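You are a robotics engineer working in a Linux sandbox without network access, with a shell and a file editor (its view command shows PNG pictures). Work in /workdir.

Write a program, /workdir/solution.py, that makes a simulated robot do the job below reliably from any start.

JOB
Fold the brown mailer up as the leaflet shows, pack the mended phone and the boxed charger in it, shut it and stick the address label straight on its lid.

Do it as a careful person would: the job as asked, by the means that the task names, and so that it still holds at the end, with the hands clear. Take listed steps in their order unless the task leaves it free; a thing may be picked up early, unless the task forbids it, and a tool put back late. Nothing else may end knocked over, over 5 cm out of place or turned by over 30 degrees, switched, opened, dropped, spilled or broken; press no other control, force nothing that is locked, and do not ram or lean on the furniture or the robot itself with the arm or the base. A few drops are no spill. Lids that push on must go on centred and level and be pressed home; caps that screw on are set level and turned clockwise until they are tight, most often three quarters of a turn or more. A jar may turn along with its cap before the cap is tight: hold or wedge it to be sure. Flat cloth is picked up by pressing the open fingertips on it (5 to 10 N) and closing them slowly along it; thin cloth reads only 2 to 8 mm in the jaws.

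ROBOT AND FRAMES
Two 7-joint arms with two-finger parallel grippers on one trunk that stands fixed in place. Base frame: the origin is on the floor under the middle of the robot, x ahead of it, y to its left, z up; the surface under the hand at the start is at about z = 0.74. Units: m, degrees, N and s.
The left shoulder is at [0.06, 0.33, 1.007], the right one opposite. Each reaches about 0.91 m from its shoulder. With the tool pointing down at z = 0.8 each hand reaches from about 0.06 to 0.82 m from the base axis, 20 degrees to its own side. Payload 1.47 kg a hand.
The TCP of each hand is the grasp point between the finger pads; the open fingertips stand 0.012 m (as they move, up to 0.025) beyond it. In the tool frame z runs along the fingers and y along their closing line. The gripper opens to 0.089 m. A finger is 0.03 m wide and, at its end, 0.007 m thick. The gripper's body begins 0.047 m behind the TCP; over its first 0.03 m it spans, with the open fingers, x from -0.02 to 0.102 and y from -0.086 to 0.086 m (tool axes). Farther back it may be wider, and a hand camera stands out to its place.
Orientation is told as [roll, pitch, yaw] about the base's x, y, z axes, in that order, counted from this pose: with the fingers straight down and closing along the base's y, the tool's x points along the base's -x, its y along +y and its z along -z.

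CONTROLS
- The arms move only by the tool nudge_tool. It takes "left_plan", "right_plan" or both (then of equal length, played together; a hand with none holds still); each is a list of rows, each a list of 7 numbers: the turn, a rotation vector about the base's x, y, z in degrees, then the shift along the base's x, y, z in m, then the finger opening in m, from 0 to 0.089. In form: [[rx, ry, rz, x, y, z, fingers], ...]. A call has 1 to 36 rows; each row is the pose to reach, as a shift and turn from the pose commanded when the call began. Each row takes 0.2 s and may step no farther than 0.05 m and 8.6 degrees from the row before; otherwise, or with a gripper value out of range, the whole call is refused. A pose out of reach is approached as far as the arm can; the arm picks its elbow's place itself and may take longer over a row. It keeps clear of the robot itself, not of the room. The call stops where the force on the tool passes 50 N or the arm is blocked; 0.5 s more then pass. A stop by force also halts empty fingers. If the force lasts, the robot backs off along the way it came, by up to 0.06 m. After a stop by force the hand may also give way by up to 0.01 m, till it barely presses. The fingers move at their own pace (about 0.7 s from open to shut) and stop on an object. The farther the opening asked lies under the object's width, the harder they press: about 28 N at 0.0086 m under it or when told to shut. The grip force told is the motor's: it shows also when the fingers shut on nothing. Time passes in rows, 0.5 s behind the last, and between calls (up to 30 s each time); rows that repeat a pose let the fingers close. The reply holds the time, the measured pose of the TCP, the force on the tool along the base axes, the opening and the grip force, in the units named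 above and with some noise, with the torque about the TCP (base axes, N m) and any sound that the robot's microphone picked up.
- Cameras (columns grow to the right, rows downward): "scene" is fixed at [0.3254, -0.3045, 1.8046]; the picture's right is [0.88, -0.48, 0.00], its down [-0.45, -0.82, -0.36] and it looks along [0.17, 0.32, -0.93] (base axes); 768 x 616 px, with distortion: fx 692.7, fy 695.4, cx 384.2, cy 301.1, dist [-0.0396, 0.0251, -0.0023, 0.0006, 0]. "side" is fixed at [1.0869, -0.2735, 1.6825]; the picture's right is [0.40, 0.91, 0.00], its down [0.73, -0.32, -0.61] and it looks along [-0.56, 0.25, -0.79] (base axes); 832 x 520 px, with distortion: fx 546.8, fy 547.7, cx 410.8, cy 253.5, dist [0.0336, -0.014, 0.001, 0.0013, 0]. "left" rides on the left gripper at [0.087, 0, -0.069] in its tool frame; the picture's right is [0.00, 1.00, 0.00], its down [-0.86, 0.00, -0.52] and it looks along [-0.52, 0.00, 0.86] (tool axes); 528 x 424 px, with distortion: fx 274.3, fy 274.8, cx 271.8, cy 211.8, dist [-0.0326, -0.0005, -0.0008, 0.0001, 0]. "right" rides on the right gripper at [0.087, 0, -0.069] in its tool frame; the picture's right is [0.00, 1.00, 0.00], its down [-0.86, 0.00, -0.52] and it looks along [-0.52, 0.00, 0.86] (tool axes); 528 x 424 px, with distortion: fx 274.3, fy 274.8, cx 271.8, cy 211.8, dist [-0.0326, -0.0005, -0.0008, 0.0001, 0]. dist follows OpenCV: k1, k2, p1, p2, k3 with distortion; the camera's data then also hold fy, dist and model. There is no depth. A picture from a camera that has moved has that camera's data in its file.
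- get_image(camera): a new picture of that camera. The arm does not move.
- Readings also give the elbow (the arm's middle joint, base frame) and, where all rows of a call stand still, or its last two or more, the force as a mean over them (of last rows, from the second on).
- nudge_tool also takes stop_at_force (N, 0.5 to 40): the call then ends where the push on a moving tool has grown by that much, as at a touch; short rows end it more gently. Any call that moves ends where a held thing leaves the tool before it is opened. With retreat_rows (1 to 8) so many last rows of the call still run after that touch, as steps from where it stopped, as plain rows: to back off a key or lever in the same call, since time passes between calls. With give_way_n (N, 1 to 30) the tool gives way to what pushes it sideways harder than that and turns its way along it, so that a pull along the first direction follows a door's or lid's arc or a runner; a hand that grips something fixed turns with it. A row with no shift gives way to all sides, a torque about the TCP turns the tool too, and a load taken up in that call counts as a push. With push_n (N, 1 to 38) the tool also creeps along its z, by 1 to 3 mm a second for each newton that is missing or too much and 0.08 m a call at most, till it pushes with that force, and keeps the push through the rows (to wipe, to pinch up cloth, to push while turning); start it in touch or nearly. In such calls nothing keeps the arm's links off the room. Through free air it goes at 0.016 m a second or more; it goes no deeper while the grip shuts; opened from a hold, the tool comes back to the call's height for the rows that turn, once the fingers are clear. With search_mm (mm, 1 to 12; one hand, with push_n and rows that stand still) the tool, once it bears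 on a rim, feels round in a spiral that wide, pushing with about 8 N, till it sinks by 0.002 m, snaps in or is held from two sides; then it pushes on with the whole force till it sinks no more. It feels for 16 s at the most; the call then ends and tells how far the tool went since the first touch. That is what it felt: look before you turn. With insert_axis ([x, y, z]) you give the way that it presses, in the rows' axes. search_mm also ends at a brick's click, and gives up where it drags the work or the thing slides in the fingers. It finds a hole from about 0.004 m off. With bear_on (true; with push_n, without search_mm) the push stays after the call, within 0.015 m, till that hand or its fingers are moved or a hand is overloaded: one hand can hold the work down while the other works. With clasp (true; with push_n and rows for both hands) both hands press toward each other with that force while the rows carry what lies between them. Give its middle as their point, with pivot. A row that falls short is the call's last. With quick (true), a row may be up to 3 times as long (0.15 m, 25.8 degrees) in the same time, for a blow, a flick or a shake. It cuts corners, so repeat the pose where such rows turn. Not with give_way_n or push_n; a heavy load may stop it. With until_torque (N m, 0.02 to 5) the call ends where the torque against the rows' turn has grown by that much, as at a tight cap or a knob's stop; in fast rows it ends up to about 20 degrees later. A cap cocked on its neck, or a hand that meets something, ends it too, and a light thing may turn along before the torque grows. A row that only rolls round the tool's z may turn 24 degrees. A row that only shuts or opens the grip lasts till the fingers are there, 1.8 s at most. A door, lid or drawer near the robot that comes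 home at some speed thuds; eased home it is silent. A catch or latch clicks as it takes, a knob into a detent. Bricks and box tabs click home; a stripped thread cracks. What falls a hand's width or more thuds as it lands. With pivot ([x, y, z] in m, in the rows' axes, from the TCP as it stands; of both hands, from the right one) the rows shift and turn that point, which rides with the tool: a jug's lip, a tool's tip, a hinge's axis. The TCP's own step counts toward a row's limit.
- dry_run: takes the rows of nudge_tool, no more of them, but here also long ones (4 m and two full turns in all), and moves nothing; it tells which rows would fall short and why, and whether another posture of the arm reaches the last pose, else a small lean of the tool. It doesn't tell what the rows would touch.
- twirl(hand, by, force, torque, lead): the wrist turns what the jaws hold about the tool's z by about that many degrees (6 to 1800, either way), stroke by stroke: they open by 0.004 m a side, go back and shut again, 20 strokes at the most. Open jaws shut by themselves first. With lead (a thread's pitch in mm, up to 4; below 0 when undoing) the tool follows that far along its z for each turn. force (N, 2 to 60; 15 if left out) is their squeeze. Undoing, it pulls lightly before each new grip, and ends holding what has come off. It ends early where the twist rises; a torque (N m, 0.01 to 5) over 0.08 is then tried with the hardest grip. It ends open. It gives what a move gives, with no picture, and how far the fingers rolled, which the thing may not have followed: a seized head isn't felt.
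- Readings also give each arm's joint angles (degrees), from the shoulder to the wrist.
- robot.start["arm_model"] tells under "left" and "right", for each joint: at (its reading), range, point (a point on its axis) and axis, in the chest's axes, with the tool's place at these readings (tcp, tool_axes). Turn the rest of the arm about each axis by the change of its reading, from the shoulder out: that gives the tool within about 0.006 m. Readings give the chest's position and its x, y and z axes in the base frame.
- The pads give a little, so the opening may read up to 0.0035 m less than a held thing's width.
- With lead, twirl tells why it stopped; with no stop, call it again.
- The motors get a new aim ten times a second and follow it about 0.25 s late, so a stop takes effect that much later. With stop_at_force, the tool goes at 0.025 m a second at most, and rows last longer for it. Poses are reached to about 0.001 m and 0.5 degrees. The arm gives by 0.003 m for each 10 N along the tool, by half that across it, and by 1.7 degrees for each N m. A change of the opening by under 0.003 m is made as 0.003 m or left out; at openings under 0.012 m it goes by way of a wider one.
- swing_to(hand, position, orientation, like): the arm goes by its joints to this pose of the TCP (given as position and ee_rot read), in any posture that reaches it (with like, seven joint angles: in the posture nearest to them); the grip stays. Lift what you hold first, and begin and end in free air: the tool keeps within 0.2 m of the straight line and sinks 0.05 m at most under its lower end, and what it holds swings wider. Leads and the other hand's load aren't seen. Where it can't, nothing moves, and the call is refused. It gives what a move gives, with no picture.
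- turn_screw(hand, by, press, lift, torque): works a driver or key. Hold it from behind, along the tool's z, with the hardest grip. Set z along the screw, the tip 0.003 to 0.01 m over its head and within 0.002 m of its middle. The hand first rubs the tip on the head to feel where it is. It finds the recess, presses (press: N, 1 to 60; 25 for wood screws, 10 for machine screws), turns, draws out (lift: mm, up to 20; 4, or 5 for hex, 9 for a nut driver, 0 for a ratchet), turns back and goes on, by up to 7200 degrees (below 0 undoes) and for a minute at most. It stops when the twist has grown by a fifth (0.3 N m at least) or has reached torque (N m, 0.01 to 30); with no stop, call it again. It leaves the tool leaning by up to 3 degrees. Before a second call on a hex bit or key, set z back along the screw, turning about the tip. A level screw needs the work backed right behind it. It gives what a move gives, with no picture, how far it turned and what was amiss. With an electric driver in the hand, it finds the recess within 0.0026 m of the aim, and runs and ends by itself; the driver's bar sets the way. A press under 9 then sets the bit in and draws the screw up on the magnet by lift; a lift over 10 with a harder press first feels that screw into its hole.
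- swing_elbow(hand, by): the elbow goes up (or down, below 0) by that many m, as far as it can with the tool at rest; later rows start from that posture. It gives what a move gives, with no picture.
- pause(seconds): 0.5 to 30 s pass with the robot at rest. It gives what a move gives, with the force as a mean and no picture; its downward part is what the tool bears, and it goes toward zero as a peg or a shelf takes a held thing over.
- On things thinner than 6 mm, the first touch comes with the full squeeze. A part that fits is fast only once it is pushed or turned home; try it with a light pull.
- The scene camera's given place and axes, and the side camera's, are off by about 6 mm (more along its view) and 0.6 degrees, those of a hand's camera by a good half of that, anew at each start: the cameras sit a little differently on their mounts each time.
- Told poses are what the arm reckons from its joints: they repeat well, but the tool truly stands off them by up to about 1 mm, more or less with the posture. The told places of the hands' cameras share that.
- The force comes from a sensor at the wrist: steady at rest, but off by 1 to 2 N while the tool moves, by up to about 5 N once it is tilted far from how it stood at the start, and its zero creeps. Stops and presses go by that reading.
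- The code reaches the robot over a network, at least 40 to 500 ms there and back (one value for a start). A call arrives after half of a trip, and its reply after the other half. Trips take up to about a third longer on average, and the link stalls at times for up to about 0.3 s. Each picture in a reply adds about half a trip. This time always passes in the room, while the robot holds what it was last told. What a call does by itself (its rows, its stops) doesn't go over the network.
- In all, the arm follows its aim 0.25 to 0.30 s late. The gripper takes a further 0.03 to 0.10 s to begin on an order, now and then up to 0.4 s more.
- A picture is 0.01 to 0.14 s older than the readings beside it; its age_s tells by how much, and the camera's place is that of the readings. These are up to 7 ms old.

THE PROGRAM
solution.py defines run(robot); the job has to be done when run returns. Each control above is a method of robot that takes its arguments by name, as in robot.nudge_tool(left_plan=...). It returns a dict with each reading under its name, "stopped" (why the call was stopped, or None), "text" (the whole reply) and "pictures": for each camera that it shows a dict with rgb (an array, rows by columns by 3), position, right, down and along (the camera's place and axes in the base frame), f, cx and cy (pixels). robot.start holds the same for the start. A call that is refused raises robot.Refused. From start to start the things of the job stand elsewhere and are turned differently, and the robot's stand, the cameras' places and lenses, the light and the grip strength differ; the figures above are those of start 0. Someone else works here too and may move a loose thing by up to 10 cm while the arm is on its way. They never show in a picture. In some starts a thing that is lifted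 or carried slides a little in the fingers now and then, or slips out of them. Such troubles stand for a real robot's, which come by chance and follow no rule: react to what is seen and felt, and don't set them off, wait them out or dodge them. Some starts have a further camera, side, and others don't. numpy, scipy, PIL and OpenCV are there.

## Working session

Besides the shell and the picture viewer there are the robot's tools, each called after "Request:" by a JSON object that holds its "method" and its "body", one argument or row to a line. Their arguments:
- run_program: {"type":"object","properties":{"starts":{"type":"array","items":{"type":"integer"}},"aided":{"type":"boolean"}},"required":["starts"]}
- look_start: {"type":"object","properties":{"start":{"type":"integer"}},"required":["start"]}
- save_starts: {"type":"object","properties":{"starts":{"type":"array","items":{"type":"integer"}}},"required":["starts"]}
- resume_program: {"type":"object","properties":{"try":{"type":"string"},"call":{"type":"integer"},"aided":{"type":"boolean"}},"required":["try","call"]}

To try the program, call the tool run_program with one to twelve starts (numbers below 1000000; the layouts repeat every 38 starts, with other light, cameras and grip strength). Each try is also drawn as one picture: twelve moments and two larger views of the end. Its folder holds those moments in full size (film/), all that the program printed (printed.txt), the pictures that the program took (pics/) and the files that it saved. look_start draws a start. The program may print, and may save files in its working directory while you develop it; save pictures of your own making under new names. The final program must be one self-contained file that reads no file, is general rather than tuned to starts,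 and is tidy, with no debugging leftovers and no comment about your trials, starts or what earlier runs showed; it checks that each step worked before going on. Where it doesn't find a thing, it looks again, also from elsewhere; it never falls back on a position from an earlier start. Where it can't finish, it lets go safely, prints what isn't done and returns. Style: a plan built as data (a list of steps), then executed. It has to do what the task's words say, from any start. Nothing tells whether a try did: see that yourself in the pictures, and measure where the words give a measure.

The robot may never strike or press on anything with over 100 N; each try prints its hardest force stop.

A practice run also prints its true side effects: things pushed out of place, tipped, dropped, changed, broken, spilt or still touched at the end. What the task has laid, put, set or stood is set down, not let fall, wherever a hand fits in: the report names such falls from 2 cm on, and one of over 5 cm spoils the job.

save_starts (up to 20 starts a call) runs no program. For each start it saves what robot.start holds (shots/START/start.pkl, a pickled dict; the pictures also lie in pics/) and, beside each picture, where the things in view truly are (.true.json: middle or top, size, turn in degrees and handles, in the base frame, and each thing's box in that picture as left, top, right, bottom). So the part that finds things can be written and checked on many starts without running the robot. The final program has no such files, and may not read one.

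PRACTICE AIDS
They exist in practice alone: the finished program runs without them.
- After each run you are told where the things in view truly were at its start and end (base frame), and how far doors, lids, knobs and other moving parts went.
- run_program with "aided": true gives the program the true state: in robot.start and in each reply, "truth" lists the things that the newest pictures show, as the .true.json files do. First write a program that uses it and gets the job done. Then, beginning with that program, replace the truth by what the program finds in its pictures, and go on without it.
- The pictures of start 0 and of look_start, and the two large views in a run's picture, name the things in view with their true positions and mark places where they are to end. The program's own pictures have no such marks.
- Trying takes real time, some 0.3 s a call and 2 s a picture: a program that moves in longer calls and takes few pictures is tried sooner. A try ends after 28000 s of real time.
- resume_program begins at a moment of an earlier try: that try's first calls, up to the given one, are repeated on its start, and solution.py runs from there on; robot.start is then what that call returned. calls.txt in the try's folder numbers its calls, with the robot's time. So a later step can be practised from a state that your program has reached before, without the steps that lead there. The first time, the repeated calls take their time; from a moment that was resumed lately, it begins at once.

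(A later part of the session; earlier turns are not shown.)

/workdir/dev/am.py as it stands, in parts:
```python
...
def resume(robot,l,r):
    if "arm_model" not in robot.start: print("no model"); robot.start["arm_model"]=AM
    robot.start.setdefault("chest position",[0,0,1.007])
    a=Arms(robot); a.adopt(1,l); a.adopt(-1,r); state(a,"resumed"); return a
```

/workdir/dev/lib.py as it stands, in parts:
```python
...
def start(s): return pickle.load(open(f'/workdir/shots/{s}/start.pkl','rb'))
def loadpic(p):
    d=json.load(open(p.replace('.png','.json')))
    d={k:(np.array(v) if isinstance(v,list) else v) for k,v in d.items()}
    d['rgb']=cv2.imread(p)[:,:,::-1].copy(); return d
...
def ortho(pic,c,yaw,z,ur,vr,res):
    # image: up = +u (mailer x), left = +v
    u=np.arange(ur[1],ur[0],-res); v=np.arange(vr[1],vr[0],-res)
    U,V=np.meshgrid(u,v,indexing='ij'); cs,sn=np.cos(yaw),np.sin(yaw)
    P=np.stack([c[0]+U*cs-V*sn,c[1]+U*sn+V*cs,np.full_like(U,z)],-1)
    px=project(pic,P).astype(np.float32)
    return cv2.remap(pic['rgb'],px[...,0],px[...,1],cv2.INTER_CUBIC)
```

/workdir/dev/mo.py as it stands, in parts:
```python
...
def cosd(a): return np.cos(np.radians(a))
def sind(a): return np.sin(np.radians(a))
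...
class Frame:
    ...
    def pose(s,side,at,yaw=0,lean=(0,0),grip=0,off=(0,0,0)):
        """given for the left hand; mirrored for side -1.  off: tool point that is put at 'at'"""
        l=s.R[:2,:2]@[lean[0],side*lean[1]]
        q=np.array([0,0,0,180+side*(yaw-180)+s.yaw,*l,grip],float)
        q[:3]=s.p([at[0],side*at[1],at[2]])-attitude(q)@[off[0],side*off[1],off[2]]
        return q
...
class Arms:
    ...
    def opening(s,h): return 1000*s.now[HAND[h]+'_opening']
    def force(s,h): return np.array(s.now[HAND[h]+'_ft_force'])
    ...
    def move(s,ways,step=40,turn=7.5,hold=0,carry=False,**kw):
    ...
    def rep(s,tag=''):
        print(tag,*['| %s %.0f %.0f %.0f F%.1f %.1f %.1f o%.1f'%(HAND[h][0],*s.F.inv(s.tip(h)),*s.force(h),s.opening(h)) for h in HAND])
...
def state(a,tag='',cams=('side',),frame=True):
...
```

```bash
cd /workdir; grep -il -E "click|thud|heard|sound" runs/*/printed.txt; for r in 049 051 052; do echo == $r; cat runs/${r}_start5/printed.txt | cut -c1-170; tail -22 runs/${r}_start5/solution.py | cut -c1-200; done; python3 -c "
import pickle;d=pickle.load(open('shots/5/start.pkl','rb'));print(d.keys());print(d['text'][-600:])"
```

```text
== 049
## resumed [0.459, -0.004, 0.741] -91.0 0 lfe=98 rfe=89 lbe=92 rbe=89 lo=29 ro=89 rt=73 ri=99
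pinch 37 9 | l -1 83 41 F-1.9 4.2 25.6 o17.1 | r 6 -89 37 F0.4 2.2 1.1 o12.3
## pinched [0.459, -0.005, 0.741] -91.0 0 lfe=98 rfe=89 lbe=92 rbe=89 lo=29 ro=90 rt=71 ri=103
pinch 33 9 | l -1 83 41 F-1.6 4.1 25.1 o17.1 | r 6 -89 37 F-2.0 0.8 7.3 o11.9
## pinched [0.459, -0.005, 0.741] -91.0 0 lfe=98 rfe=90 lbe=92 rbe=89 lo=29 ro=90 rt=71 ri=103
pinch 33 6 | l -1 83 41 F-1.2 3.9 24.9 o17.1 | r 6 -90 37 F-1.2 -1.0 7.6 o9.1
## pinched [0.459, -0.005, 0.741] -92.0 0 lfe=98 rfe=90 lbe=92 rbe=90 lo=29 ro=90 rt=69 ri=111
pinch 28 6 | l -1 83 41 F-1.1 3.8 24.7 o17.1 | r 8 -90 34 F-2.5 -2.4 11.1 o9.1
## pinched [0.459, -0.005, 0.741] -92.0 0 lfe=98 rfe=90 lbe=92 rbe=90 lo=29 ro=90 rt=69 ri=111
pinch 24 6 | l -1 83 41 F-1.3 3.8 24.6 o17.1 | r 8 -90 30 F-1.0 -1.5 11.6 o9.1
## pinched [0.459, -0.005, 0.741] -92.0 0 lfe=98 rfe=90 lbe=92 rbe=90 lo=29 ro=90 rt=69 ri=111
open | l -1 82 41 F-1.2 2.5 24.4 o17.1 | r 6 -91 33 F0.9 0.7 1.1 o39.9
## open [0.458, -0.005, 0.741] -92.0 0 lfe=99 rfe=89 lbe=92 rbe=89 lo=29 ro=88 rt=59 ri=93
        a.move({h:[P(37,g)]},hold=3); a.rep('pinch'); state(a,'pinched',frame=False)
def run(robot):
    a=Arms(robot); edge=EDGE
    park(a); drag(a,Frame(edge+80,0,0))
    raise_base(a); lay_base(a); bend_back(a); fold_front(a); slide(a,-1,Frame(edge+28,-20,0))
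    ears(a,1); raise_flap(a,1); base_free(a,-1); base_hold(a,1,0,36); slide(a,1,Frame(edge+28,0,0))
    ears(a,-1); raise_flap(a,-1); base_free(a,1)
    square(a,1); roll(a,-1)
AM={'left': {'at': [40.02, -13.32, -13.68, 117.51, -3.23, 75.45, -152.52], 'point': [[0.06, 0.33, 0.0], [0.06, 0.33, 0.0], [0.0083, 0.3734, 0.2851], [0.0543, 0.351, 0.2969], [0.3676, 0.1928, 0.2858], 
def resume(robot,l,r):
    if "arm_model" not in robot.start: print("no model"); robot.start["arm_model"]=AM
    robot.start.setdefault("chest position",[0,0,1.007])
    a=Arms(robot); a.adopt(1,l); a.adopt(-1,r); state(a,"resumed"); return a
def run(robot):
    a=resume(robot,270,180); h=-1; F=a.F
    a.q[h][6]=12.5
    P=lambda z,g=0,v=90,lean=0:F.pose(h,(5,v,z),180,(0,lean),g)
    a.look('right')
    for z,g in ((37,9.5),(33,9.5),(33,6),(28,6),(24,6)):
        a.move({h:[P(z,g)]},step=2,hold=4); a.rep('pinch %d %d'%(z,g)); state(a,'pinched',frame=False)
    a.look('right')
    a.move({h:[P(33,6)]},step=5,hold=1);a.move({h:[P(33,40)]},hold=4); a.rep('open'); state(a,'open',frame=False); a.look('right')
== 051
## resumed [0.459, -0.004, 0.741] -91.0 0 lfe=98 rfe=90 lbe=92 rbe=90 lo=29 ro=90 ri=23
shift -3 | l -1 84 41 F2.4 4.7 25.4 o17.1 | r 7 -78 55 F-0.5 -2.0 2.9 o36.4
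## shift -3 [0.459, -0.004, 0.741] -91.0 0 lfe=98 rfe=90 lbe=92 rbe=90 lo=29 ro=90 ri=23
    {'ro': 89.9, 'ri': 22.7}
shift -6 | l -5 81 41 F1.0 1.9 25.9 o17.8 | r 7 -78 55 F0.4 -0.5 2.6 o36.4
## shift -6 [0.459, -0.004, 0.741] -91.0 0 lfe=101 rfe=90 lbe=95 rbe=90 lo=29 ro=90 rt=73 ri=20
    {'ro': 89.9, 'rt': 73.1, 'ri': 20.0}
shift -2 | l -5 81 40 F-5.7 1.8 26.5 o17.8 | r 7 -79 55 F0.8 -0.5 2.3 o36.4
## shift -2 [0.459, -0.004, 0.741] -91.0 0 lfe=102 rfe=90 lbe=96 rbe=90 lo=29 ro=90 ri=20
    {'ro': 89.8, 'ri': 19.5}
lean 5 | l -6 80 41 F-8.5 0.5 25.7 o16.8 | r 7 -78 55 F0.7 -0.4 2.4 o36.4
## lean 5 [0.459, -0.004, 0.741] -91.0 0 lfe=103 rfe=90 lbe=96 rbe=90 lo=29 ro=90 ri=19
    {'ro': 89.8, 'ri': 19.1}
lean 10 | l -5 80 42 F-7.6 1.1 27.2 o16.8 | r 7 -78 55 F0.6 -0.6 2.3 o36.4
## lean 10 [0.459, -0.004, 0.741] -91.0 0 lfe=103 rfe=90 lbe=96 rbe=90 lo=29 ro=90 ri=19
    {'ro': 89.8, 'ri': 18.7}
shift -3 | l -5 80 41 F-2.4 0.1 24.7 o16.8 | r 7 -78 55 F0.1 -0.5 2.3 o36.4
## shift -3 [0.459, -0.004, 0.741] -91.0 0 lfe=103 rfe=90 lbe=96 rbe=90 lo=29 ro=90 ri=19
    {'ro': 89.8, 'ri': 18.7}
    raise_base(a); lay_base(a); bend_back(a); fold_front(a); slide(a,-1,Frame(edge+28,-20,0))
    ears(a,1); raise_flap(a,1); base_free(a,-1); base_hold(a,1,0,36); slide(a,1,Frame(edge+28,0,0))
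    ears(a,-1); raise_flap(a,-1); base_free(a,1)
    square(a,1); roll(a,-1)
AM={'left': {'at': [40.02, -13.32, -13.68, 117.51, -3.23, 75.45, -152.52], 'point': [[0.06, 0.33, 0.0], [0.06, 0.33, 0.0], [0.0083, 0.3734, 0.2851], [0.0543, 0.351, 0.2969], [0.3676, 0.1928, 0.2858], 
def resume(robot,l,r):
    if "arm_model" not in robot.start: print("no model"); robot.start["arm_model"]=AM
    robot.start.setdefault("chest position",[0,0,1.007])
    a=Arms(robot); a.adopt(1,l); a.adopt(-1,r); state(a,"resumed"); return a
def run(robot):
    a=resume(robot,270,180); h=-1; F=a.F; U=6
    a.q[1][6]=16; a.q[h][6]=36
    both=('side','right')
    def bear(q,tag):
        a.move({1:[q]},step=1,turn=2,hold=4,push_n=26,bear_on=True,insert_axis=[0,0,-1]); a.rep(tag); state(a,tag,both,frame=False); print('   ',{k:round(v,1) for k,v in a.A.items() if k in('F','B','r
    a.q[h][6]=a.opening(h)
    bear(a.shifted(1,(-3,0,0)),'shift -3')
    bear(a.shifted(1,(-3,0,0)),'shift -6')
    bear(a.shifted(1,(4,0,0)),'shift -2')
    q=a.q[1].copy(); q[4]+=5; bear(q,'lean 5')
    q=a.q[1].copy(); q[4]+=5; bear(q,'lean 10')
    bear(a.shifted(1,(-3,0,0)),'shift -3')
== 052
## resumed [0.459, -0.004, 0.741] -91.0 0 lfe=98 rfe=90 lbe=92 rbe=90 lo=29 ro=90 ri=23
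over | l -1 84 41 F-2.0 5.0 25.7 o17.1 | r 5 -87 55 F-0.5 -0.4 5.2 o29.7
    {'ro': 90.1, 'rt': 61.0, 'ri': 12.3} [[0.429, -0.094, 0.77], [0.487, -0.095, 0.771]]
press 61 | l -1 84 41 F-1.9 4.7 25.4 o17.1 | r 6 -88 52 F-1.9 -1.8 10.6 o29.0
    {'ro': 89.6, 'rt': 73.2, 'ri': 16.5} [[0.429, -0.094, 0.77], [0.487, -0.095, 0.771]]
press 54 | l -1 84 41 F-1.4 4.6 25.1 o17.5 | r 7 -88 46 F-2.3 -3.1 14.4 o30.1
    {'ro': 89.0, 'rt': 98.8, 'ri': 18.0} [[0.429, -0.094, 0.77], [0.487, -0.095, 0.771]]
press 46 | l -1 83 41 F-0.9 4.3 24.7 o17.5 | r 7 -87 45 F-6.5 -4.6 28.5 o32.5
    {'ro': 89.2, 'rt': 98.5, 'ri': 21.7} [[0.429, -0.094, 0.77], [0.488, -0.095, 0.771]]
eased | l -0 83 41 F-1.5 4.5 25.3 o17.1 | r 6 -89 54 F-0.3 -1.6 2.5 o27.3
    {'ro': 89.3, 'rt': 73.0, 'ri': 9.5} [[0.429, -0.094, 0.77], [0.487, -0.095, 0.771]]
    raise_base(a); lay_base(a); bend_back(a); fold_front(a); slide(a,-1,Frame(edge+28,-20,0))
    ears(a,1); raise_flap(a,1); base_free(a,-1); base_hold(a,1,0,36); slide(a,1,Frame(edge+28,0,0))
    ears(a,-1); raise_flap(a,-1); base_free(a,1)
    square(a,1); roll(a,-1)
AM={'left': {'at': [40.02, -13.32, -13.68, 117.51, -3.23, 75.45, -152.52], 'point': [[0.06, 0.33, 0.0], [0.06, 0.33, 0.0], [0.0083, 0.3734, 0.2851], [0.0543, 0.351, 0.2969], [0.3676, 0.1928, 0.2858], 
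def resume(robot,l,r):
    if "arm_model" not in robot.start: print("no model"); robot.start["arm_model"]=AM
    robot.start.setdefault("chest position",[0,0,1.007])
    a=Arms(robot); a.adopt(1,l); a.adopt(-1,r); state(a,"resumed"); return a
def run(robot):
    a=resume(robot,270,180); h=-1; F=a.F; U=6
    a.q[1][6]=16; a.q[h][6]=a.opening(h)
    def st(tag):
        a.rep(tag); state(a,'',('side','scene'),frame=False); print('   ',{k:round(v,1) for k,v in a.A.items() if k in('F','B','rt','ri','ro','lid')},[a.T.get('brown mailer right %s ear'%k,{}).get('ce
    def R(P,O):
        P,O=np.array(P,float),np.array(O,float); d=P-O
        return F.pose(h,(U,*(P+O)/2),180,(0,np.degrees(np.arctan2(d[1],-d[0]))),np.hypot(*d))
    a.move({h:[R((72,67),(95,43)),R((82,67),(95,41))]},step=4,turn=4,hold=1); st('over')
    a.move({h:[R((82,61),(95,37))]},step=2,hold=2); st('press 61')
    a.move({h:[R((82,54),(95,30))]},step=2,hold=2); st('press 54')
    a.move({h:[R((82,46),(95,22))]},step=2,hold=2); st('press 46')
    a.move({h:[R((82,66),(95,42))]},step=4,hold=2); st('eased')
dict_keys(['stopped', 'text', 'clock', 'left_position', 'left_ee_rot', 'left_ft_force', 'left_ft_torque', 'left_opening', 'left_finger_force', 'left_joint angles', 'left_elbow', 'right_position', 'right_ee_rot', 'right_ft_force', 'right_ft_torque', 'right_opening', 'right_finger_force', 'right_joint angles', 'right_elbow', 'chest position', 'chest axes', 'pictures', 'arm_model'])
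left_ft_force: [0.0, 0.0, 0.0]
left_ft_torque: [0.0, 0.0, 0.0]
left_opening: 0.0889
left_finger_force: 0.0
left_joint angles: [40.0, -13.3, -13.7, 117.5, -3.2, 75.5, -152.5]
left_elbow: [0.054, 0.3511, 1.304]
right_position: [0.4488, -0.6698, 1.0441]
right_ee_rot: [0.0, 0.0, 0.0]
right_ft_force: [0.0, 0.0, 0.0]
right_ft_torque: [0.0, 0.0, 0.0]
right_opening: 0.0889
right_finger_force: 0.0
right_joint angles: [-13.3, 8.3, -30.3, 95.5, 4.3, 77.3, 135.7]
right_elbow: [0.139, -0.3762, 1.2898]
chest position: [-0.0001, -0.0001, 1.0069]
chest axes: [[1.0, 0.0, 0.0], [0.0, 1.0, 0.0], [0.0, 0.0, 1.0]]
```

```bash
cd /workdir; python3 -c "
import json,glob
f=sorted(glob.glob('shots/5/pics/*scene.true.json'))[0]
d=json.load(open(f))
for t in (d if isinstance(d,list) else d.get('things',d)):
    if 'mailer' in t['name'] and 'left' not in t['name']: print(t)
"; ls runs/049_start5/pics
```

```text
{'name': 'brown mailer', 'centre': [0.543, 0.072, 0.741], 'size': [0.186, 0.103, 0.003], 'yaw': -89.0, 'tilt': 0, 'foot_top_z': [0.74, 0.743], 'box': [279, 283, 367, 391]}
{'name': 'brown mailer inside', 'top': [0.547, 0.072, 0.743], 'size': [0.142, 0.076], 'yaw': -89.0}
{'name': 'brown mailer front wall', 'centre': [0.461, 0.071, 0.741], 'moves': 'turns', 'axis': [-0.01, 1.0, 0.0], 'pivot': [0.491, 0.071, 0.741], 'now': 0.0, 'shut_open': [90.0, 0.0], 'box': [249, 304, 313, 402]}
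{'name': 'brown mailer right front ear', 'centre': [0.463, -0.042, 0.741], 'handles': [[0.467, -0.059, 0.741]], 'moves': 'turns', 'axis': [-1.0, -0.01, 0.0], 'pivot': [0.461, -0.019, 0.741], 'now': -0.0, 'shut_open': [90.0, 0.0], 'box': [281, 390, 320, 423]}
{'name': 'brown mailer back wall', 'centre': [0.625, 0.073, 0.741], 'moves': 'turns', 'axis': [0.01, -1.0, 0.0], 'pivot': [0.594, 0.072, 0.741], 'now': -0.0, 'shut_open': [90.0, 0.0], 'box': [332, 274, 399, 369]}
{'name': 'brown mailer right outer wall', 'centre': [0.544, -0.052, 0.741], 'moves': 'turns', 'axis': [-1.0, -0.01, 0.0], 'pivot': [0.544, -0.022, 0.741], 'now': -0.0, 'shut_open': [90.0, 0.0], 'box': [313, 370, 381, 423]}
{'name': 'brown mailer right wall top', 'centre': [0.544, -0.086, 0.741], 'moves': 'turns', 'axis': [-1.0, -0.01, 0.0], 'pivot': [0.544, -0.083, 0.741], 'now': -0.0, 'shut_open': [90.0, 0.0], 'box': [326, 401, 380, 425]}
200_side.json
200_side.png
201_side.json
201_side.png
202_right.json
202_right.png
204_side.json
204_side.png
206_side.json
206_side.png
208_side.json
208_side.png
210_side.json
210_side.png
213_side.json
213_side.png
214_right.json
214_right.png
217_side.json
217_side.png
218_right.json
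218_right.png
```

```bash
cd /workdir; python3 -c "
import cv2,numpy as np
ims=[cv2.resize(cv2.imread('runs/049_start5/pics/%s_right.png'%k),None,fx=1.3,fy=1.3,interpolation=cv2.INTER_CUBIC) for k in (214,218)]
cv2.imwrite('dev/m.png',np.hstack(ims))"; python3 -c "
import json,glob
for s in (5,6,7):
  for f in sorted(glob.glob('/workdir/shots/%d/pics/*.true.json'%s)):
    d=json.load(open(f))
    for t in (d if isinstance(d,list) else d.get('things',d)):
        if t['name'] in('brown mailer left inner wall','brown mailer left wall top','brown mailer left outer wall','brown mailer') and 'side' in f: print(s,t)
"
```

```text
5 {'name': 'brown mailer', 'centre': [0.543, 0.072, 0.741], 'size': [0.186, 0.103, 0.003], 'yaw': -89.0, 'tilt': 0, 'foot_top_z': [0.74, 0.743], 'box': [444, 263, 525, 360]}
5 {'name': 'brown mailer left outer wall', 'centre': [0.541, 0.196, 0.741], 'moves': 'turns', 'axis': [1.0, 0.01, 0.0], 'pivot': [0.542, 0.165, 0.741], 'now': -0.0, 'shut_open': [90.0, 0.0], 'box': [433, 340, 497, 391]}
5 {'name': 'brown mailer left wall top', 'centre': [0.541, 0.229, 0.741], 'moves': 'turns', 'axis': [1.0, 0.01, 0.0], 'pivot': [0.541, 0.226, 0.741], 'now': -0.0, 'shut_open': [90.0, 0.0], 'box': [434, 369, 485, 392]}
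5 {'name': 'brown mailer left inner wall', 'centre': [0.54, 0.262, 0.741], 'handles': [[0.54, 0.285, 0.741]], 'moves': 'turns', 'axis': [1.0, 0.01, 0.0], 'pivot': [0.541, 0.233, 0.741], 'now': -0.0, 'shut_open': [90.0, 0.0], 'box': [423, 372, 484, 423]}
6 {'name': 'brown mailer', 'centre': [0.564, -0.069, 0.741], 'size': [0.186, 0.103, 0.003], 'yaw': -117.0, 'tilt': 0, 'foot_top_z': [0.74, 0.743], 'box': [330, 241, 384, 311]}
6 {'name': 'brown mailer left outer wall', 'centre': [0.62, 0.042, 0.741], 'moves': 'turns', 'axis': [0.89, -0.45, 0.0], 'pivot': [0.606, 0.015, 0.741], 'now': -0.0, 'shut_open': [90.0, 0.0], 'box': [338, 222, 385, 242]}
6 {'name': 'brown mailer left wall top', 'centre': [0.636, 0.072, 0.741], 'moves': 'turns', 'axis': [0.89, -0.45, 0.0], 'pivot': [0.634, 0.069, 0.741], 'now': -0.0, 'shut_open': [90.0, 0.0], 'box': [341, 221, 383, 222]}
6 {'name': 'brown mailer left inner wall', 'centre': [0.65, 0.102, 0.741], 'handles': [[0.661, 0.121, 0.741]], 'moves': 'turns', 'axis': [0.89, -0.45, 0.0], 'pivot': [0.637, 0.075, 0.741], 'now': -0.0, 'shut_open': [90.0, 0.0], 'box': [341, 202, 383, 221]}
7 {'name': 'brown mailer', 'centre': [0.442, -0.085, 0.741], 'size': [0.186, 0.103, 0.003], 'yaw': -117.0, 'tilt': 0, 'foot_top_z': [0.74, 0.743], 'box': [325, 230, 428, 281]}
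```

View /workdir/dev/m.png

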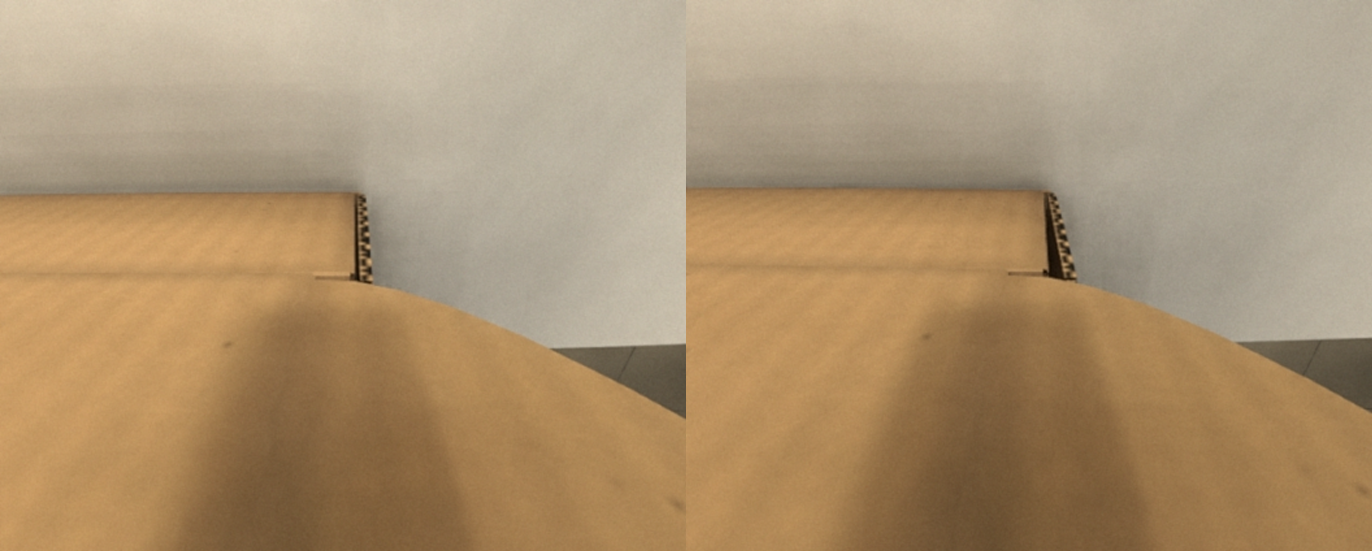

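```bash
cd /workdir; cat > dev/x.py <<'E'
def run(robot):
    a=resume(robot,270,180); h=-1; F=a.F; U=6
    a.q[1][6]=16; a.q[h][6]=a.opening(h)
    def st(tag):
        a.rep(tag); gf=a.now['right_finger_force']; state(a,'',('side',),frame=False); print('    gf',gf,{k:round(v,1) for k,v in a.A.items() if k in('F','B','rt','ri','ro','lid')})
    def R(P,O):
        P,O=np.array(P,float),np.array(O,float); d=P-O
        return F.pose(h,(U,*(P+O)/2),180,(0,np.degrees(np.arctan2(d[1],-d[0]))),np.hypot(*d))
    def flat(l,r,dl,back=95.3,dz=0):
        ax=np.array([sind(l),cosd(l)]); c=np.array([-cosd(l),sind(l)])
        P=np.array([86.4,61.9-dz])+(1.5-dl*sind(l))*c-r*ax; g=(back-P[0])/cosd(l)
        return R(P,P-g*c)
    a.move({h:[R((72,67),(95,43)),R((82,67),(95,41)),R((82,55),(95,31))]},step=4,turn=4,hold=2); st('press')
    for l,r,dl in ((50,11,5),(40,14,5),(30,18,5),(20,22,5),(12,25,5),(6,27,5)):
        a.move({h:[flat(l,r,dl)]},step=3,turn=4,hold=2); st('flat %d'%l)
    C=lambda z,g,l,v:F.pose(h,(U,v,z),180,(0,l),g)
    a.move({h:[C(33,13,0,89)]},step=3,turn=4,hold=2); st('c0')
    a.move({h:[C(31,13,-5,90.5)]},step=3,turn=3,hold=2); st('c5')
    a.move({h:[C(29,13,-9,92)]},step=3,turn=3,hold=2); st('c9')
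    a.move({h:[C(27,13,-13,93.5)]},step=3,turn=3,hold=2); st('c13')
    a.move({h:[C(37,13,0,90),C(37,40,0,88)]},step=5,hold=4); st('open')
E
dev/mk
```

```text
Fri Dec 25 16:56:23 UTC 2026
```

Request:
{"method": "resume_program", "body": {
  "try": "048",
  "call": 153,
  "aided": true
}}

```text
refused: try: one of 042_start21, 043_start21, 044_start5, 045_start5, 046_start5, 047_start5, 048_start5, 049_start5, 050_start5, 051_start5, 052_start5, 053_start5
```

Request:
{"method": "resume_program", "body": {
  "try": "048_start5",
  "call": 153,
  "aided": true
}}

```text
start 5: the program ran to its end; ended at 296 s after 27 calls; force stops 0; side effects: post box left back ear is still touched; post box right inner is still touched; post box left front ear is still touched; post box lid is still touched; post box left dust is still touched; picture: runs/054_start5/film.png
truly, at the start (base frame, m): brown mailer middle [0.543, 0.072, 0.741], turned -89.0 degrees; mended phone middle [0.687, -0.282, 0.754], turned 139.0 degrees; brown mailer inside top [0.547, 0.072, 0.743], turned -89.0 degrees; boxed charger middle [0.764, -0.194, 0.756], turned 139.0 degrees; address label middle [0.672, 0.381, 0.815], turned -55.0 degrees; brown mailer left front ear middle [0.461, 0.183, 0.741], turned to -0.0 degrees (shut 90.0, open 0.0); brown mailer front wall middle [0.461, 0.071, 0.741], turned to 0.0 degrees (shut 90.0, open 0.0); brown mailer left outer wall middle [0.541, 0.196, 0.741], turned to -0.0 degrees (shut 90.0, open 0.0); brown mailer left wall top middle [0.541, 0.229, 0.741], turned to -0.0 degrees (shut 90.0, open 0.0); brown mailer left inner wall middle [0.54, 0.262, 0.741], turned to -0.0 degrees (shut 90.0, open 0.0); brown mailer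 left back ear middle [0.622, 0.185, 0.741], turned to 0.0 degrees (shut 90.0, open 0.0); brown mailer right front ear middle [0.463, -0.042, 0.741], turned to -0.0 degrees (shut 90.0, open 0.0); brown mailer back wall middle [0.625, 0.073, 0.741], turned to -0.0 degrees (shut 90.0, open 0.0); brown mailer right outer wall middle [0.544, -0.052, 0.741], turned to -0.0 degrees (shut 90.0, open 0.0); brown mailer right wall top middle [0.544, -0.086, 0.741], turned to -0.0 degrees (shut 90.0, open 0.0); brown mailer left lid wing middle [0.704, 0.178, 0.741], turned to 0.0 degrees (shut 90.0, open 0.0)
truly, at the end (base frame, m): brown mailer middle [0.46, -0.006, 0.741], turned -91.0 degrees; mended phone middle [0.687, -0.282, 0.754], turned 139.0 degrees; brown mailer inside top [0.464, -0.006, 0.743], turned -91.0 degrees; boxed charger middle [0.764, -0.194, 0.756], turned 139.0 degrees; address label middle [0.672, 0.381, 0.815], turned -55.0 degrees; brown mailer right wall top middle [0.459, -0.097, 0.803], turned to 90.8 degrees (shut 90.0, open 0.0); brown mailer right inner wall middle [0.459, -0.075, 0.78], turned to 51.2 degrees (shut 90.0, open 0.0); brown mailer right outer wall middle [0.459, -0.1, 0.772], turned to 88.2 degrees (shut 90.0, open 0.0); brown mailer right back ear middle [0.489, -0.096, 0.771], turned to 89.3 degrees (shut 90.0, open 0.0); brown mailer right front ear middle [0.431, -0.095, 0.77], turned to 89.4 degrees (shut 90.0, open 0.0); brown mailer left front ear middle [0.433, 0.082, 0.77], turned to 97.0 degrees (shut 90.0, open 0.0); brown mailer left back ear middle [0.492, 0.083, 0.771], turned to 91.4 degrees (shut 90.0, open 0.0); brown mailer left outer wall middle [0.463, 0.115, 0.756], turned to 29.2 degrees (shut 90.0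, open 0.0); brown mailer left wall top middle [0.463, 0.144, 0.773], turned to 0.2 degrees (shut 90.0, open 0.0); brown mailer right lid wing middle [0.515, -0.111, 0.852], turned to 1.0 degrees (shut 90.0, open 0.0); brown mailer left lid wing middle [0.52, 0.098, 0.852], turned to -1.4 degrees (shut 90.0, open 0.0)
truly, parts that move: brown mailer left front ear turns from 90 (shut) to 0 (open) degrees: -0 at the start, -0 to 98.1 on the way, 97 at the end; brown mailer front wall turns from 90 (shut) to 0 (open) degrees: 0 at the start, 0 to 0 on the way, 0 at the end; brown mailer left outer wall turns from 90 (shut) to 0 (open) degrees: -0 at the start, -0 to 29.2 on the way, 29.2 at the end; brown mailer left wall top turns from 90 (shut) to 0 (open) degrees: -0 at the start, -0 to 0.2 on the way, 0.2 at the end; brown mailer left inner wall turns from 90 (shut) to 0 (open) degrees: -0 at the start, -0 to -0 on the way, -0 at the end; brown mailer left back ear turns from 90 (shut) to 0 (open) degrees: 0 at the start, 0 to 92.2 on the way, 91.4 at the end; brown mailer right front ear turns from 90 (shut) to 0 (open) degrees: -0 at the start, -0 to 89.6 on the way, 89.4 at the end; brown mailer back wall turns from 90 (shut) to 0 (open) degrees: -0 at the start, -0 to -0 on the way, -0 at the end
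## resumed [0.459, -0.004, 0.741] -91.0 0 lfe=98 rfe=90 lbe=92 rbe=90 lo=29 ro=90 ri=23
press | l -1 84 41 F-2.2 4.8 25.5 o17.1 | r 6 -88 47 F-2.1 -1.0 11.8 o30.1
    gf 5.5 {'ro': 89.2, 'rt': 98.5, 'ri': 15.7}
flat 50 | l -1 84 41 F-1.8 4.8 25.3 o17.1 | r 7 -86 47 F-1.2 -0.8 9.6 o25.9
    gf 4.5 {'ro': 89.4, 'rt': 99.0, 'ri': 26.0}
flat 40 | l -1 83 41 F-1.8 4.6 25.4 o17.1 | r 7 -86 45 F0.2 0.2 6.4 o22.7
    gf 3.6 {'ro': 89.5, 'rt': 98.9, 'ri': 39.3}
flat 30 | l -1 83 41 F-1.7 4.6 25.5 o17.1 | r 7 -86 42 F0.2 0.2 6.1 o20.6
    gf 3.0 {'ro': 89.5, 'rt': 98.9, 'ri': 49.2}
flat 20 | l -1 83 41 F-1.7 4.3 25.3 o17.1 | r 7 -86 39 F0.0 0.4 4.7 o18.5
    gf 2.5 {'ro': 89.5, 'rt': 98.7, 'ri': 58.0}
flat 12 | l -1 83 41 F-1.5 4.4 25.0 o17.1 | r 7 -87 38 F-1.0 0.6 7.5 o17.1
    gf 6.4 {'ro': 89.4, 'rt': 98.7, 'ri': 61.3}
flat 6 | l -0 83 41 F-1.6 4.4 25.0 o17.1 | r 7 -87 38 F-2.3 -0.9 9.6 o17.5
    gf 13.0 {'ro': 89.4, 'rt': 98.8, 'ri': 61.3}
c0 | l -0 83 41 F-1.1 4.1 24.7 o17.1 | r 7 -87 38 F-2.4 -0.3 11.7 o17.5
    gf 13.6 {'ro': 89.3, 'rt': 98.6, 'ri': 61.6}
c5 | l -0 83 41 F-0.9 4.4 24.6 o17.1 | r 7 -87 37 F-6.3 -3.1 15.4 o18.9
    gf 16.5 {'ro': 89.4, 'rt': 98.3, 'ri': 62.1}
c9 | l -0 83 41 F-1.0 4.5 25.2 o17.1 | r 10 -88 37 F-3.1 -3.7 16.1 o20.3
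    gf 17.7 {'ro': 89.1, 'ri': 62.5}
c13 | l -0 84 41 F-1.5 5.2 24.9 o16.8 | r 13 -88 38 F-2.2 -4.2 17.8 o22.0
    gf 20.5 {'ro': 89.0, 'rt': 97.9, 'ri': 63.1}
open | l -0 83 41 F-1.1 3.5 24.7 o17.1 | r 6 -88 36 F-0.3 0.7 0.6 o40.3
    gf 0.4 {'ro': 88.2, 'rt': 90.8, 'ri': 51.2}
```

```bash
cd /workdir
sed -n 153,168p runs/054_start5/calls.txt; cat > dev/x.py <<'E'
def run(robot):
    a=resume(robot,270,180); h=-1; F=a.F; U=6
    a.q[1][6]=16; a.q[h][6]=a.opening(h)
    def st(tag):
        a.rep(tag); gf=a.now['right_finger_force']; state(a,'',('side',),frame=False); print('    gf',gf,{k:round(v,1) for k,v in a.A.items() if k in('F','B','rt','ri','ro','lid')})
    C=lambda z,g,l,v:F.pose(h,(U,v,z),180,(0,l),g)
    a.move({h:[C(36,21,0,86)]},step=3,turn=5,hold=2); st('c0')
    a.move({h:[C(39,17,-2,87.5)]},step=2,turn=3,hold=2); st('17')
    a.move({h:[C(42,13.5,-4,89)]},step=2,turn=3,hold=2); st('13.5')
    a.move({h:[C(44,10,-4,90)]},step=2,turn=3,hold=6); st('10')
    a.move({h:[C(38,10,-4,90)]},step=1,turn=3,hold=2); st('down')
    a.move({h:[C(33,10,-4,90)]},step=1,turn=3,hold=2); st('down')
    a.move({h:[C(33,10,-8,91)]},step=1,turn=1,hold=2); st('tilt')
    a.move({h:[C(35,13,-4,90),C(37,40,0,88)]},step=5,hold=4); st('open')
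E
dev/mk
```

```text
153 271.2 s get_image
154 271.3 s get_image
155 275.2 s nudge_tool
156 276.8 s nudge_tool
157 277.7 s nudge_tool
158 277.8 s get_image
159 279.4 s nudge_tool
160 279.4 s get_image
161 281.0 s nudge_tool
162 281.1 s get_image
163 282.7 s nudge_tool
164 282.7 s get_image
165 284.3 s nudge_tool
166 284.4 s get_image
167 285.8 s nudge_tool
168 285.8 s get_image
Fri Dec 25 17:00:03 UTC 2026
```

Request:
{"method": "resume_program", "body": {
  "try": "054_start5",
  "call": 164,
  "aided": true
}}

```text
start 5: the program ran to its end; ended at 299 s after 17 calls; force stops 0; side effects: post box left back ear is still touched; post box right inner is still touched; post box left front ear is still touched; post box lid is still touched; picture: runs/055_start5/film.png
truly, at the start (base frame, m): brown mailer middle [0.543, 0.072, 0.741], turned -89.0 degrees; mended phone middle [0.687, -0.282, 0.754], turned 139.0 degrees; brown mailer inside top [0.547, 0.072, 0.743], turned -89.0 degrees; boxed charger middle [0.764, -0.194, 0.756], turned 139.0 degrees; address label middle [0.672, 0.381, 0.815], turned -55.0 degrees; brown mailer left front ear middle [0.461, 0.183, 0.741], turned to -0.0 degrees (shut 90.0, open 0.0); brown mailer front wall middle [0.461, 0.071, 0.741], turned to 0.0 degrees (shut 90.0, open 0.0); brown mailer left outer wall middle [0.541, 0.196, 0.741], turned to -0.0 degrees (shut 90.0, open 0.0); brown mailer left wall top middle [0.541, 0.229, 0.741], turned to -0.0 degrees (shut 90.0, open 0.0); brown mailer left inner wall middle [0.54, 0.262, 0.741], turned to -0.0 degrees (shut 90.0, open 0.0); brown mailer left back ear middle [0.622, 0.185, 0.741], turned to 0.0 degrees (shut 90.0, open 0.0);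 brown mailer right front ear middle [0.463, -0.042, 0.741], turned to -0.0 degrees (shut 90.0, open 0.0); brown mailer back wall middle [0.625, 0.073, 0.741], turned to -0.0 degrees (shut 90.0, open 0.0); brown mailer right outer wall middle [0.544, -0.052, 0.741], turned to -0.0 degrees (shut 90.0, open 0.0); brown mailer right wall top middle [0.544, -0.086, 0.741], turned to -0.0 degrees (shut 90.0, open 0.0); brown mailer left lid wing middle [0.704, 0.178, 0.741], turned to 0.0 degrees (shut 90.0, open 0.0)
truly, at the end (base frame, m): brown mailer middle [0.461, -0.008, 0.741], turned -91.0 degrees; mended phone middle [0.687, -0.282, 0.754], turned 139.0 degrees; brown mailer inside top [0.465, -0.008, 0.743], turned -91.0 degrees; boxed charger middle [0.764, -0.194, 0.756], turned 139.0 degrees; address label middle [0.672, 0.381, 0.815], turned -55.0 degrees; brown mailer right wall top middle [0.46, -0.099, 0.803], turned to 87.8 degrees (shut 90.0, open 0.0); brown mailer right inner wall middle [0.461, -0.078, 0.779], turned to 57.0 degrees (shut 90.0, open 0.0); brown mailer right outer wall middle [0.46, -0.102, 0.772], turned to 88.1 degrees (shut 90.0, open 0.0); brown mailer right back ear middle [0.49, -0.098, 0.771], turned to 89.2 degrees (shut 90.0, open 0.0); brown mailer right front ear middle [0.432, -0.097, 0.77], turned to 89.4 degrees (shut 90.0, open 0.0); brown mailer left front ear middle [0.434, 0.079, 0.77], turned to 98.2 degrees (shut 90.0, open 0.0); brown mailer left back ear middle [0.492, 0.081, 0.771], turned to 92.7 degrees (shut 90.0, open 0.0); brown mailer left outer wall middle [0.463, 0.113, 0.756], turned to 29.2 degrees (shut 90.0, open 0.0); brown mailer left wall top middle [0.463, 0.142, 0.773], turned to 0.2 degrees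 (shut 90.0, open 0.0); brown mailer left lid wing middle [0.52, 0.096, 0.852], turned to -1.4 degrees (shut 90.0, open 0.0); brown mailer right lid wing middle [0.517, -0.112, 0.852], turned to 1.0 degrees (shut 90.0, open 0.0)
truly, parts that move: brown mailer left front ear turns from 90 (shut) to 0 (open) degrees: -0 at the start, -0 to 98.2 on the way, 98.2 at the end; brown mailer front wall turns from 90 (shut) to 0 (open) degrees: 0 at the start, 0 to 0 on the way, 0 at the end; brown mailer left outer wall turns from 90 (shut) to 0 (open) degrees: -0 at the start, -0 to 29.2 on the way, 29.2 at the end; brown mailer left wall top turns from 90 (shut) to 0 (open) degrees: -0 at the start, -0 to 0.2 on the way, 0.2 at the end; brown mailer left inner wall turns from 90 (shut) to 0 (open) degrees: -0 at the start, -0 to -0 on the way, -0 at the end; brown mailer left back ear turns from 90 (shut) to 0 (open) degrees: 0 at the start, 0 to 92.7 on the way, 92.7 at the end; brown mailer right front ear turns from 90 (shut) to 0 (open) degrees: -0 at the start, -0 to 89.6 on the way, 89.4 at the end; brown mailer back wall turns from 90 (shut) to 0 (open) degrees: -0 at the start, -0 to 87.7 on the way, 87.7 at the end
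## resumed [0.459, -0.004, 0.741] -91.0 0 lfe=98 rfe=89 lbe=92 rbe=89 lo=29 ro=90 rt=99 ri=49
c0 | l -1 84 41 F-1.7 4.6 25.3 o17.1 | r 6 -87 34 F-0.7 2.0 2.7 o21.3
    gf 1.3 {'ro': 89.3, 'rt': 98.5, 'ri': 61.7}
17 | l -1 83 41 F-1.6 3.9 25.1 o17.5 | r 5 -87 35 F-0.4 3.1 -0.3 o19.6
    gf 6.5 {'ro': 89.1, 'rt': 97.9, 'ri': 62.8}
13.5 | l -1 84 41 F-1.0 4.4 25.0 o17.5 | r 4 -88 38 F-0.9 4.1 -1.2 o19.6
    gf 14.9 {'ro': 89.1, 'ri': 63.8}
10 | l -1 83 42 F-0.5 3.3 24.8 o17.1 | r 4 -88 40 F-1.0 4.0 -0.6 o18.9
    gf 20.0 {'B': 87.7, 'ro': 89.5, 'ri': 69.3}
down | l -1 81 41 F-0.7 1.1 25.7 o17.5 | r 5 -89 37 F-1.6 1.5 3.9 o18.9
    gf 19.4 {'ro': 89.9, 'ri': 72.0}
down | l -0 81 41 F0.0 -0.5 24.5 o17.1 | r 6 -90 35 F-2.3 -1.4 9.5 o18.9
    gf 19.5 {'ro': 90.0, 'rt': 89.4, 'ri': 73.4}
tilt | l -0 81 42 F0.0 1.3 25.2 o17.1 | r 9 -89 38 F-2.2 -2.6 12.3 o19.9
    gf 21.9 {'ro': 89.3, 'rt': 90.7, 'ri': 72.5}
open | l -1 80 41 F-0.2 -0.9 24.5 o17.1 | r 6 -89 35 F-0.4 0.8 0.3 o39.5
    gf 0.4 {'ro': 88.1, 'rt': 87.8, 'ri': 57.0}
```

```bash
cd /workdir; cat dev/lib.py; ls runs/021_start5/pics; cat runs/021_start5/printed.txt | head -20 | cut -c1-200
```

```text
import json,glob,pickle,numpy as np,cv2
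def truth(s):
    T={}
    for f in glob.glob(f'/workdir/shots/{s}/pics/*.true.json'):
        for t in json.load(open(f))['things']: T[t['name']]=t
    return T
def start(s): return pickle.load(open(f'/workdir/shots/{s}/start.pkl','rb'))
def loadpic(p):
    d=json.load(open(p.replace('.png','.json')))
    d={k:(np.array(v) if isinstance(v,list) else v) for k,v in d.items()}
    d['rgb']=cv2.imread(p)[:,:,::-1].copy(); return d
def project(pic,P):
    P=np.asarray(P,float); d=P-np.asarray(pic['position'])
    z=d@np.asarray(pic['along']); x=d@np.asarray(pic['right'])/z; y=d@np.asarray(pic['down'])/z
    k1,k2,p1,p2,k3=pic.get('dist',[0]*5); r2=x*x+y*y; g=1+k1*r2+k2*r2*r2+k3*r2**3
    xd=x*g+2*p1*x*y+p2*(r2+2*x*x); yd=y*g+p1*(r2+2*y*y)+2*p2*x*y
    return np.stack([pic['f']*xd+pic['cx'],pic.get('fy',pic['f'])*yd+pic['cy']],-1)
def ortho(pic,c,yaw,z,ur,vr,res):
    # image: up = +u (mailer x), left = +v
    u=np.arange(ur[1],ur[0],-res); v=np.arange(vr[1],vr[0],-res)
    U,V=np.meshgrid(u,v,indexing='ij'); cs,sn=np.cos(yaw),np.sin(yaw)
    P=np.stack([c[0]+U*cs-V*sn,c[1]+U*sn+V*cs,np.full_like(U,z)],-1)
    px=project(pic,P).astype(np.float32)
    return cv2.remap(pic['rgb'],px[...,0],px[...,1],cv2.INTER_CUBIC)
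000_left.json
000_left.png
000_right.json
000_right.png
000_scene.json
000_scene.png
000_side.json
000_side.png
001_side.json
001_side.png
009_left.json
009_left.png
013_left.json
013_left.png
016_left.json
016_left.png
020_left.json
020_left.png
024_left.json
024_left.png
027_left.json
027_left.png
031_left.json
031_left.png
035_left.json
035_left.png
## s [0.543, 0.072, 0.741] -89.0 0 
   J [  35   12  -17  122    4   47 -164] [  45  -34  -49  123  -25   82 -175]
   J [  29   36  -16   85   10   60 -168] [  45  -34  -49  123  -25   82 -175]
   J [  36   48  -14   65   11   68 -156] [  45  -34  -49  123  -25   82 -175]
   J [  48   28  -12   97    7   55 -146] [  45  -34  -49  123  -25   82 -175]
   J [ 53  20 -33 114  13  50 -77] [  45  -34  -49  123  -25   82 -175]
   J [ 59  39 -44  91  30  62   8] [  45  -34  -49  123  -25   82 -175]
   J [ 36  62 -36  46  32  79  11] [  45  -34  -49  123  -25   82 -175]
   J [ 68  47 -58  90  42  67  91] [  45  -34  -49  123  -25   82 -175]
```

```bash
cd /workdir; python3 - <<'E'
import sys; sys.path.insert(0,'dev')
from lib import *
out=[]
for f in sorted(glob.glob('runs/021_start5/pics/0[0-3][1-9]_left.png')+['runs/021_start5/pics/020_left.png']):
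    p=loadpic(f); row=[]
    for sv in (1,-1):
        c=(0.543,0.072)
        o=ortho(p,c,np.radians(0.6),0.743,(-.025,.025),(sv*.0864-.02,sv*.0864+.02),0.0002); row.append(o)
    o=ortho(p,c,np.radians(0.6),0.743,(-.025,.025),(.20,.24),0.0002); row.append(o)
    out.append(np.vstack(row)); print(f,np.round(p['position'],3))
cv2.imwrite('dev/m.png',np.hstack(out)[:,:,::-1])
E
```

```text
Traceback (most recent call last):
  File "<stdin>", line 10, in <module>
ValueError: all the input array dimensions except for the concatenation axis must match exactly, but along dimension 1, the array at index 0 has size 201 and the array at index 2 has size 200
```

View /workdir/dev/m.png

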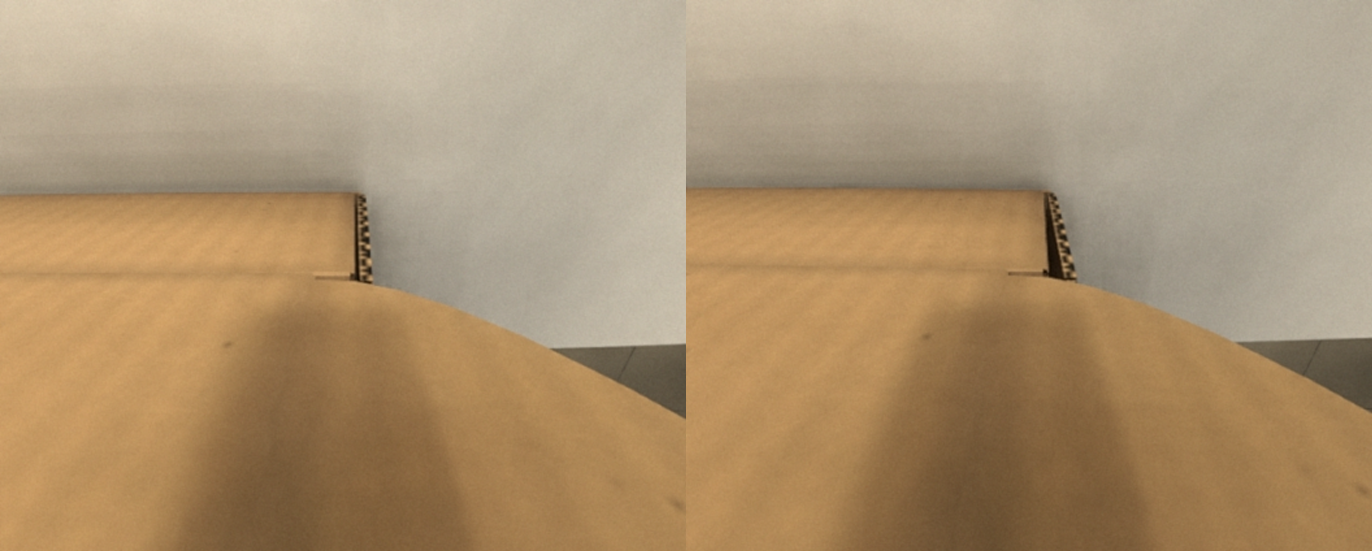

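```bash
cd /workdir; python3 - <<'E'
import sys; sys.path.insert(0,'dev')
from lib import *
out=[]
for f in sorted(glob.glob('runs/021_start5/pics/0[0-3][1-9]_left.png')+['runs/021_start5/pics/020_left.png']):
    p=loadpic(f); row=[]
    for sv in (1,-1):
        c=(0.543,0.072)
        o=ortho(p,c,np.radians(0.6),0.743,(-.02,.02),(sv*.0864-.015,sv*.0864+.015),0.0002); row.append(o[:199,:149])
    o=ortho(p,c,np.radians(0.6),0.743,(-.02,.02),(.205,.235),0.0002); row.append(o[:199,:149])
    out.append(np.vstack(row))
cv2.imwrite('dev/m.png',np.hstack(out)[:,:,::-1])
E
```

```text
(no output)
```

View /workdir/dev/m.png

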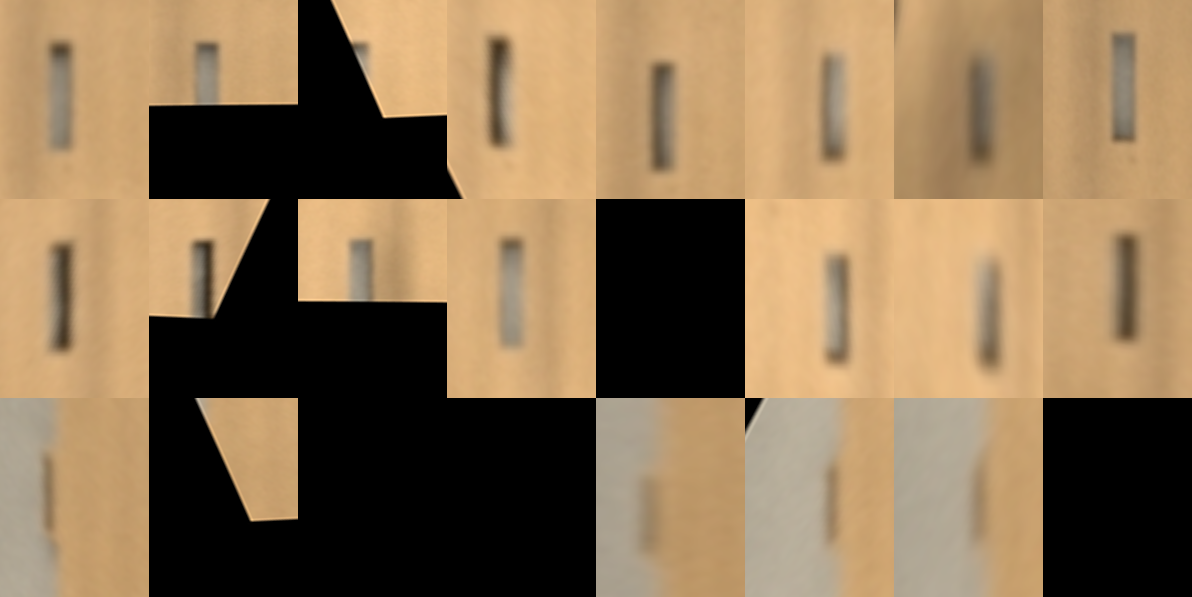

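```bash
cd /workdir
python3 -c "
import pickle;d=pickle.load(open('shots/5/start.pkl','rb'));print(d['arm_model']['left']['range'])"
cat > dev/x.py <<'E'
def run(robot):
    a=resume(robot,270,180); h=-1; F=a.F; U=9
    a.q[1][6]=16; a.q[h][6]=a.opening(h)
    def st(tag):
        a.rep(tag); gf=a.now['right_finger_force']; state(a,'',('side',),frame=False); print('    gf',gf,{k:round(v,1) for k,v in a.A.items() if k in('F','B','rt','ri','ro','lid','rw')})
    C=lambda z,v,g=26,l=0:F.pose(h,(U,v+g/2,z),180,(0,l),g)
    a.move({h:[C(37,76)]},step=3,hold=3); st('open')
    for z,v in ((30,74.5),(24,73),(18,72),(13,71)):
        a.move({h:[C(z,v)]},step=3,hold=2); st('z%d'%z)
        if a.force(h)[2]>5: z+=3; break
    for v in (78,82,84,86,88,90):
        a.move({h:[C(z-(v-78)*.15,v)]},step=1,hold=2); st('v%d'%v)
    a.move({h:[C(z,80),C(z+5,65,50)]},step=5,hold=3); st('back')
E
dev/mk
```

```text
[[-175.0, 175.0], [-116.0, 118.0], [-175.0, 175.0], [-3.0, 181.0], [-175.0, 175.0], [-95.0, 178.0], [-175.0, 175.0]]
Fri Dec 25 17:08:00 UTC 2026
```

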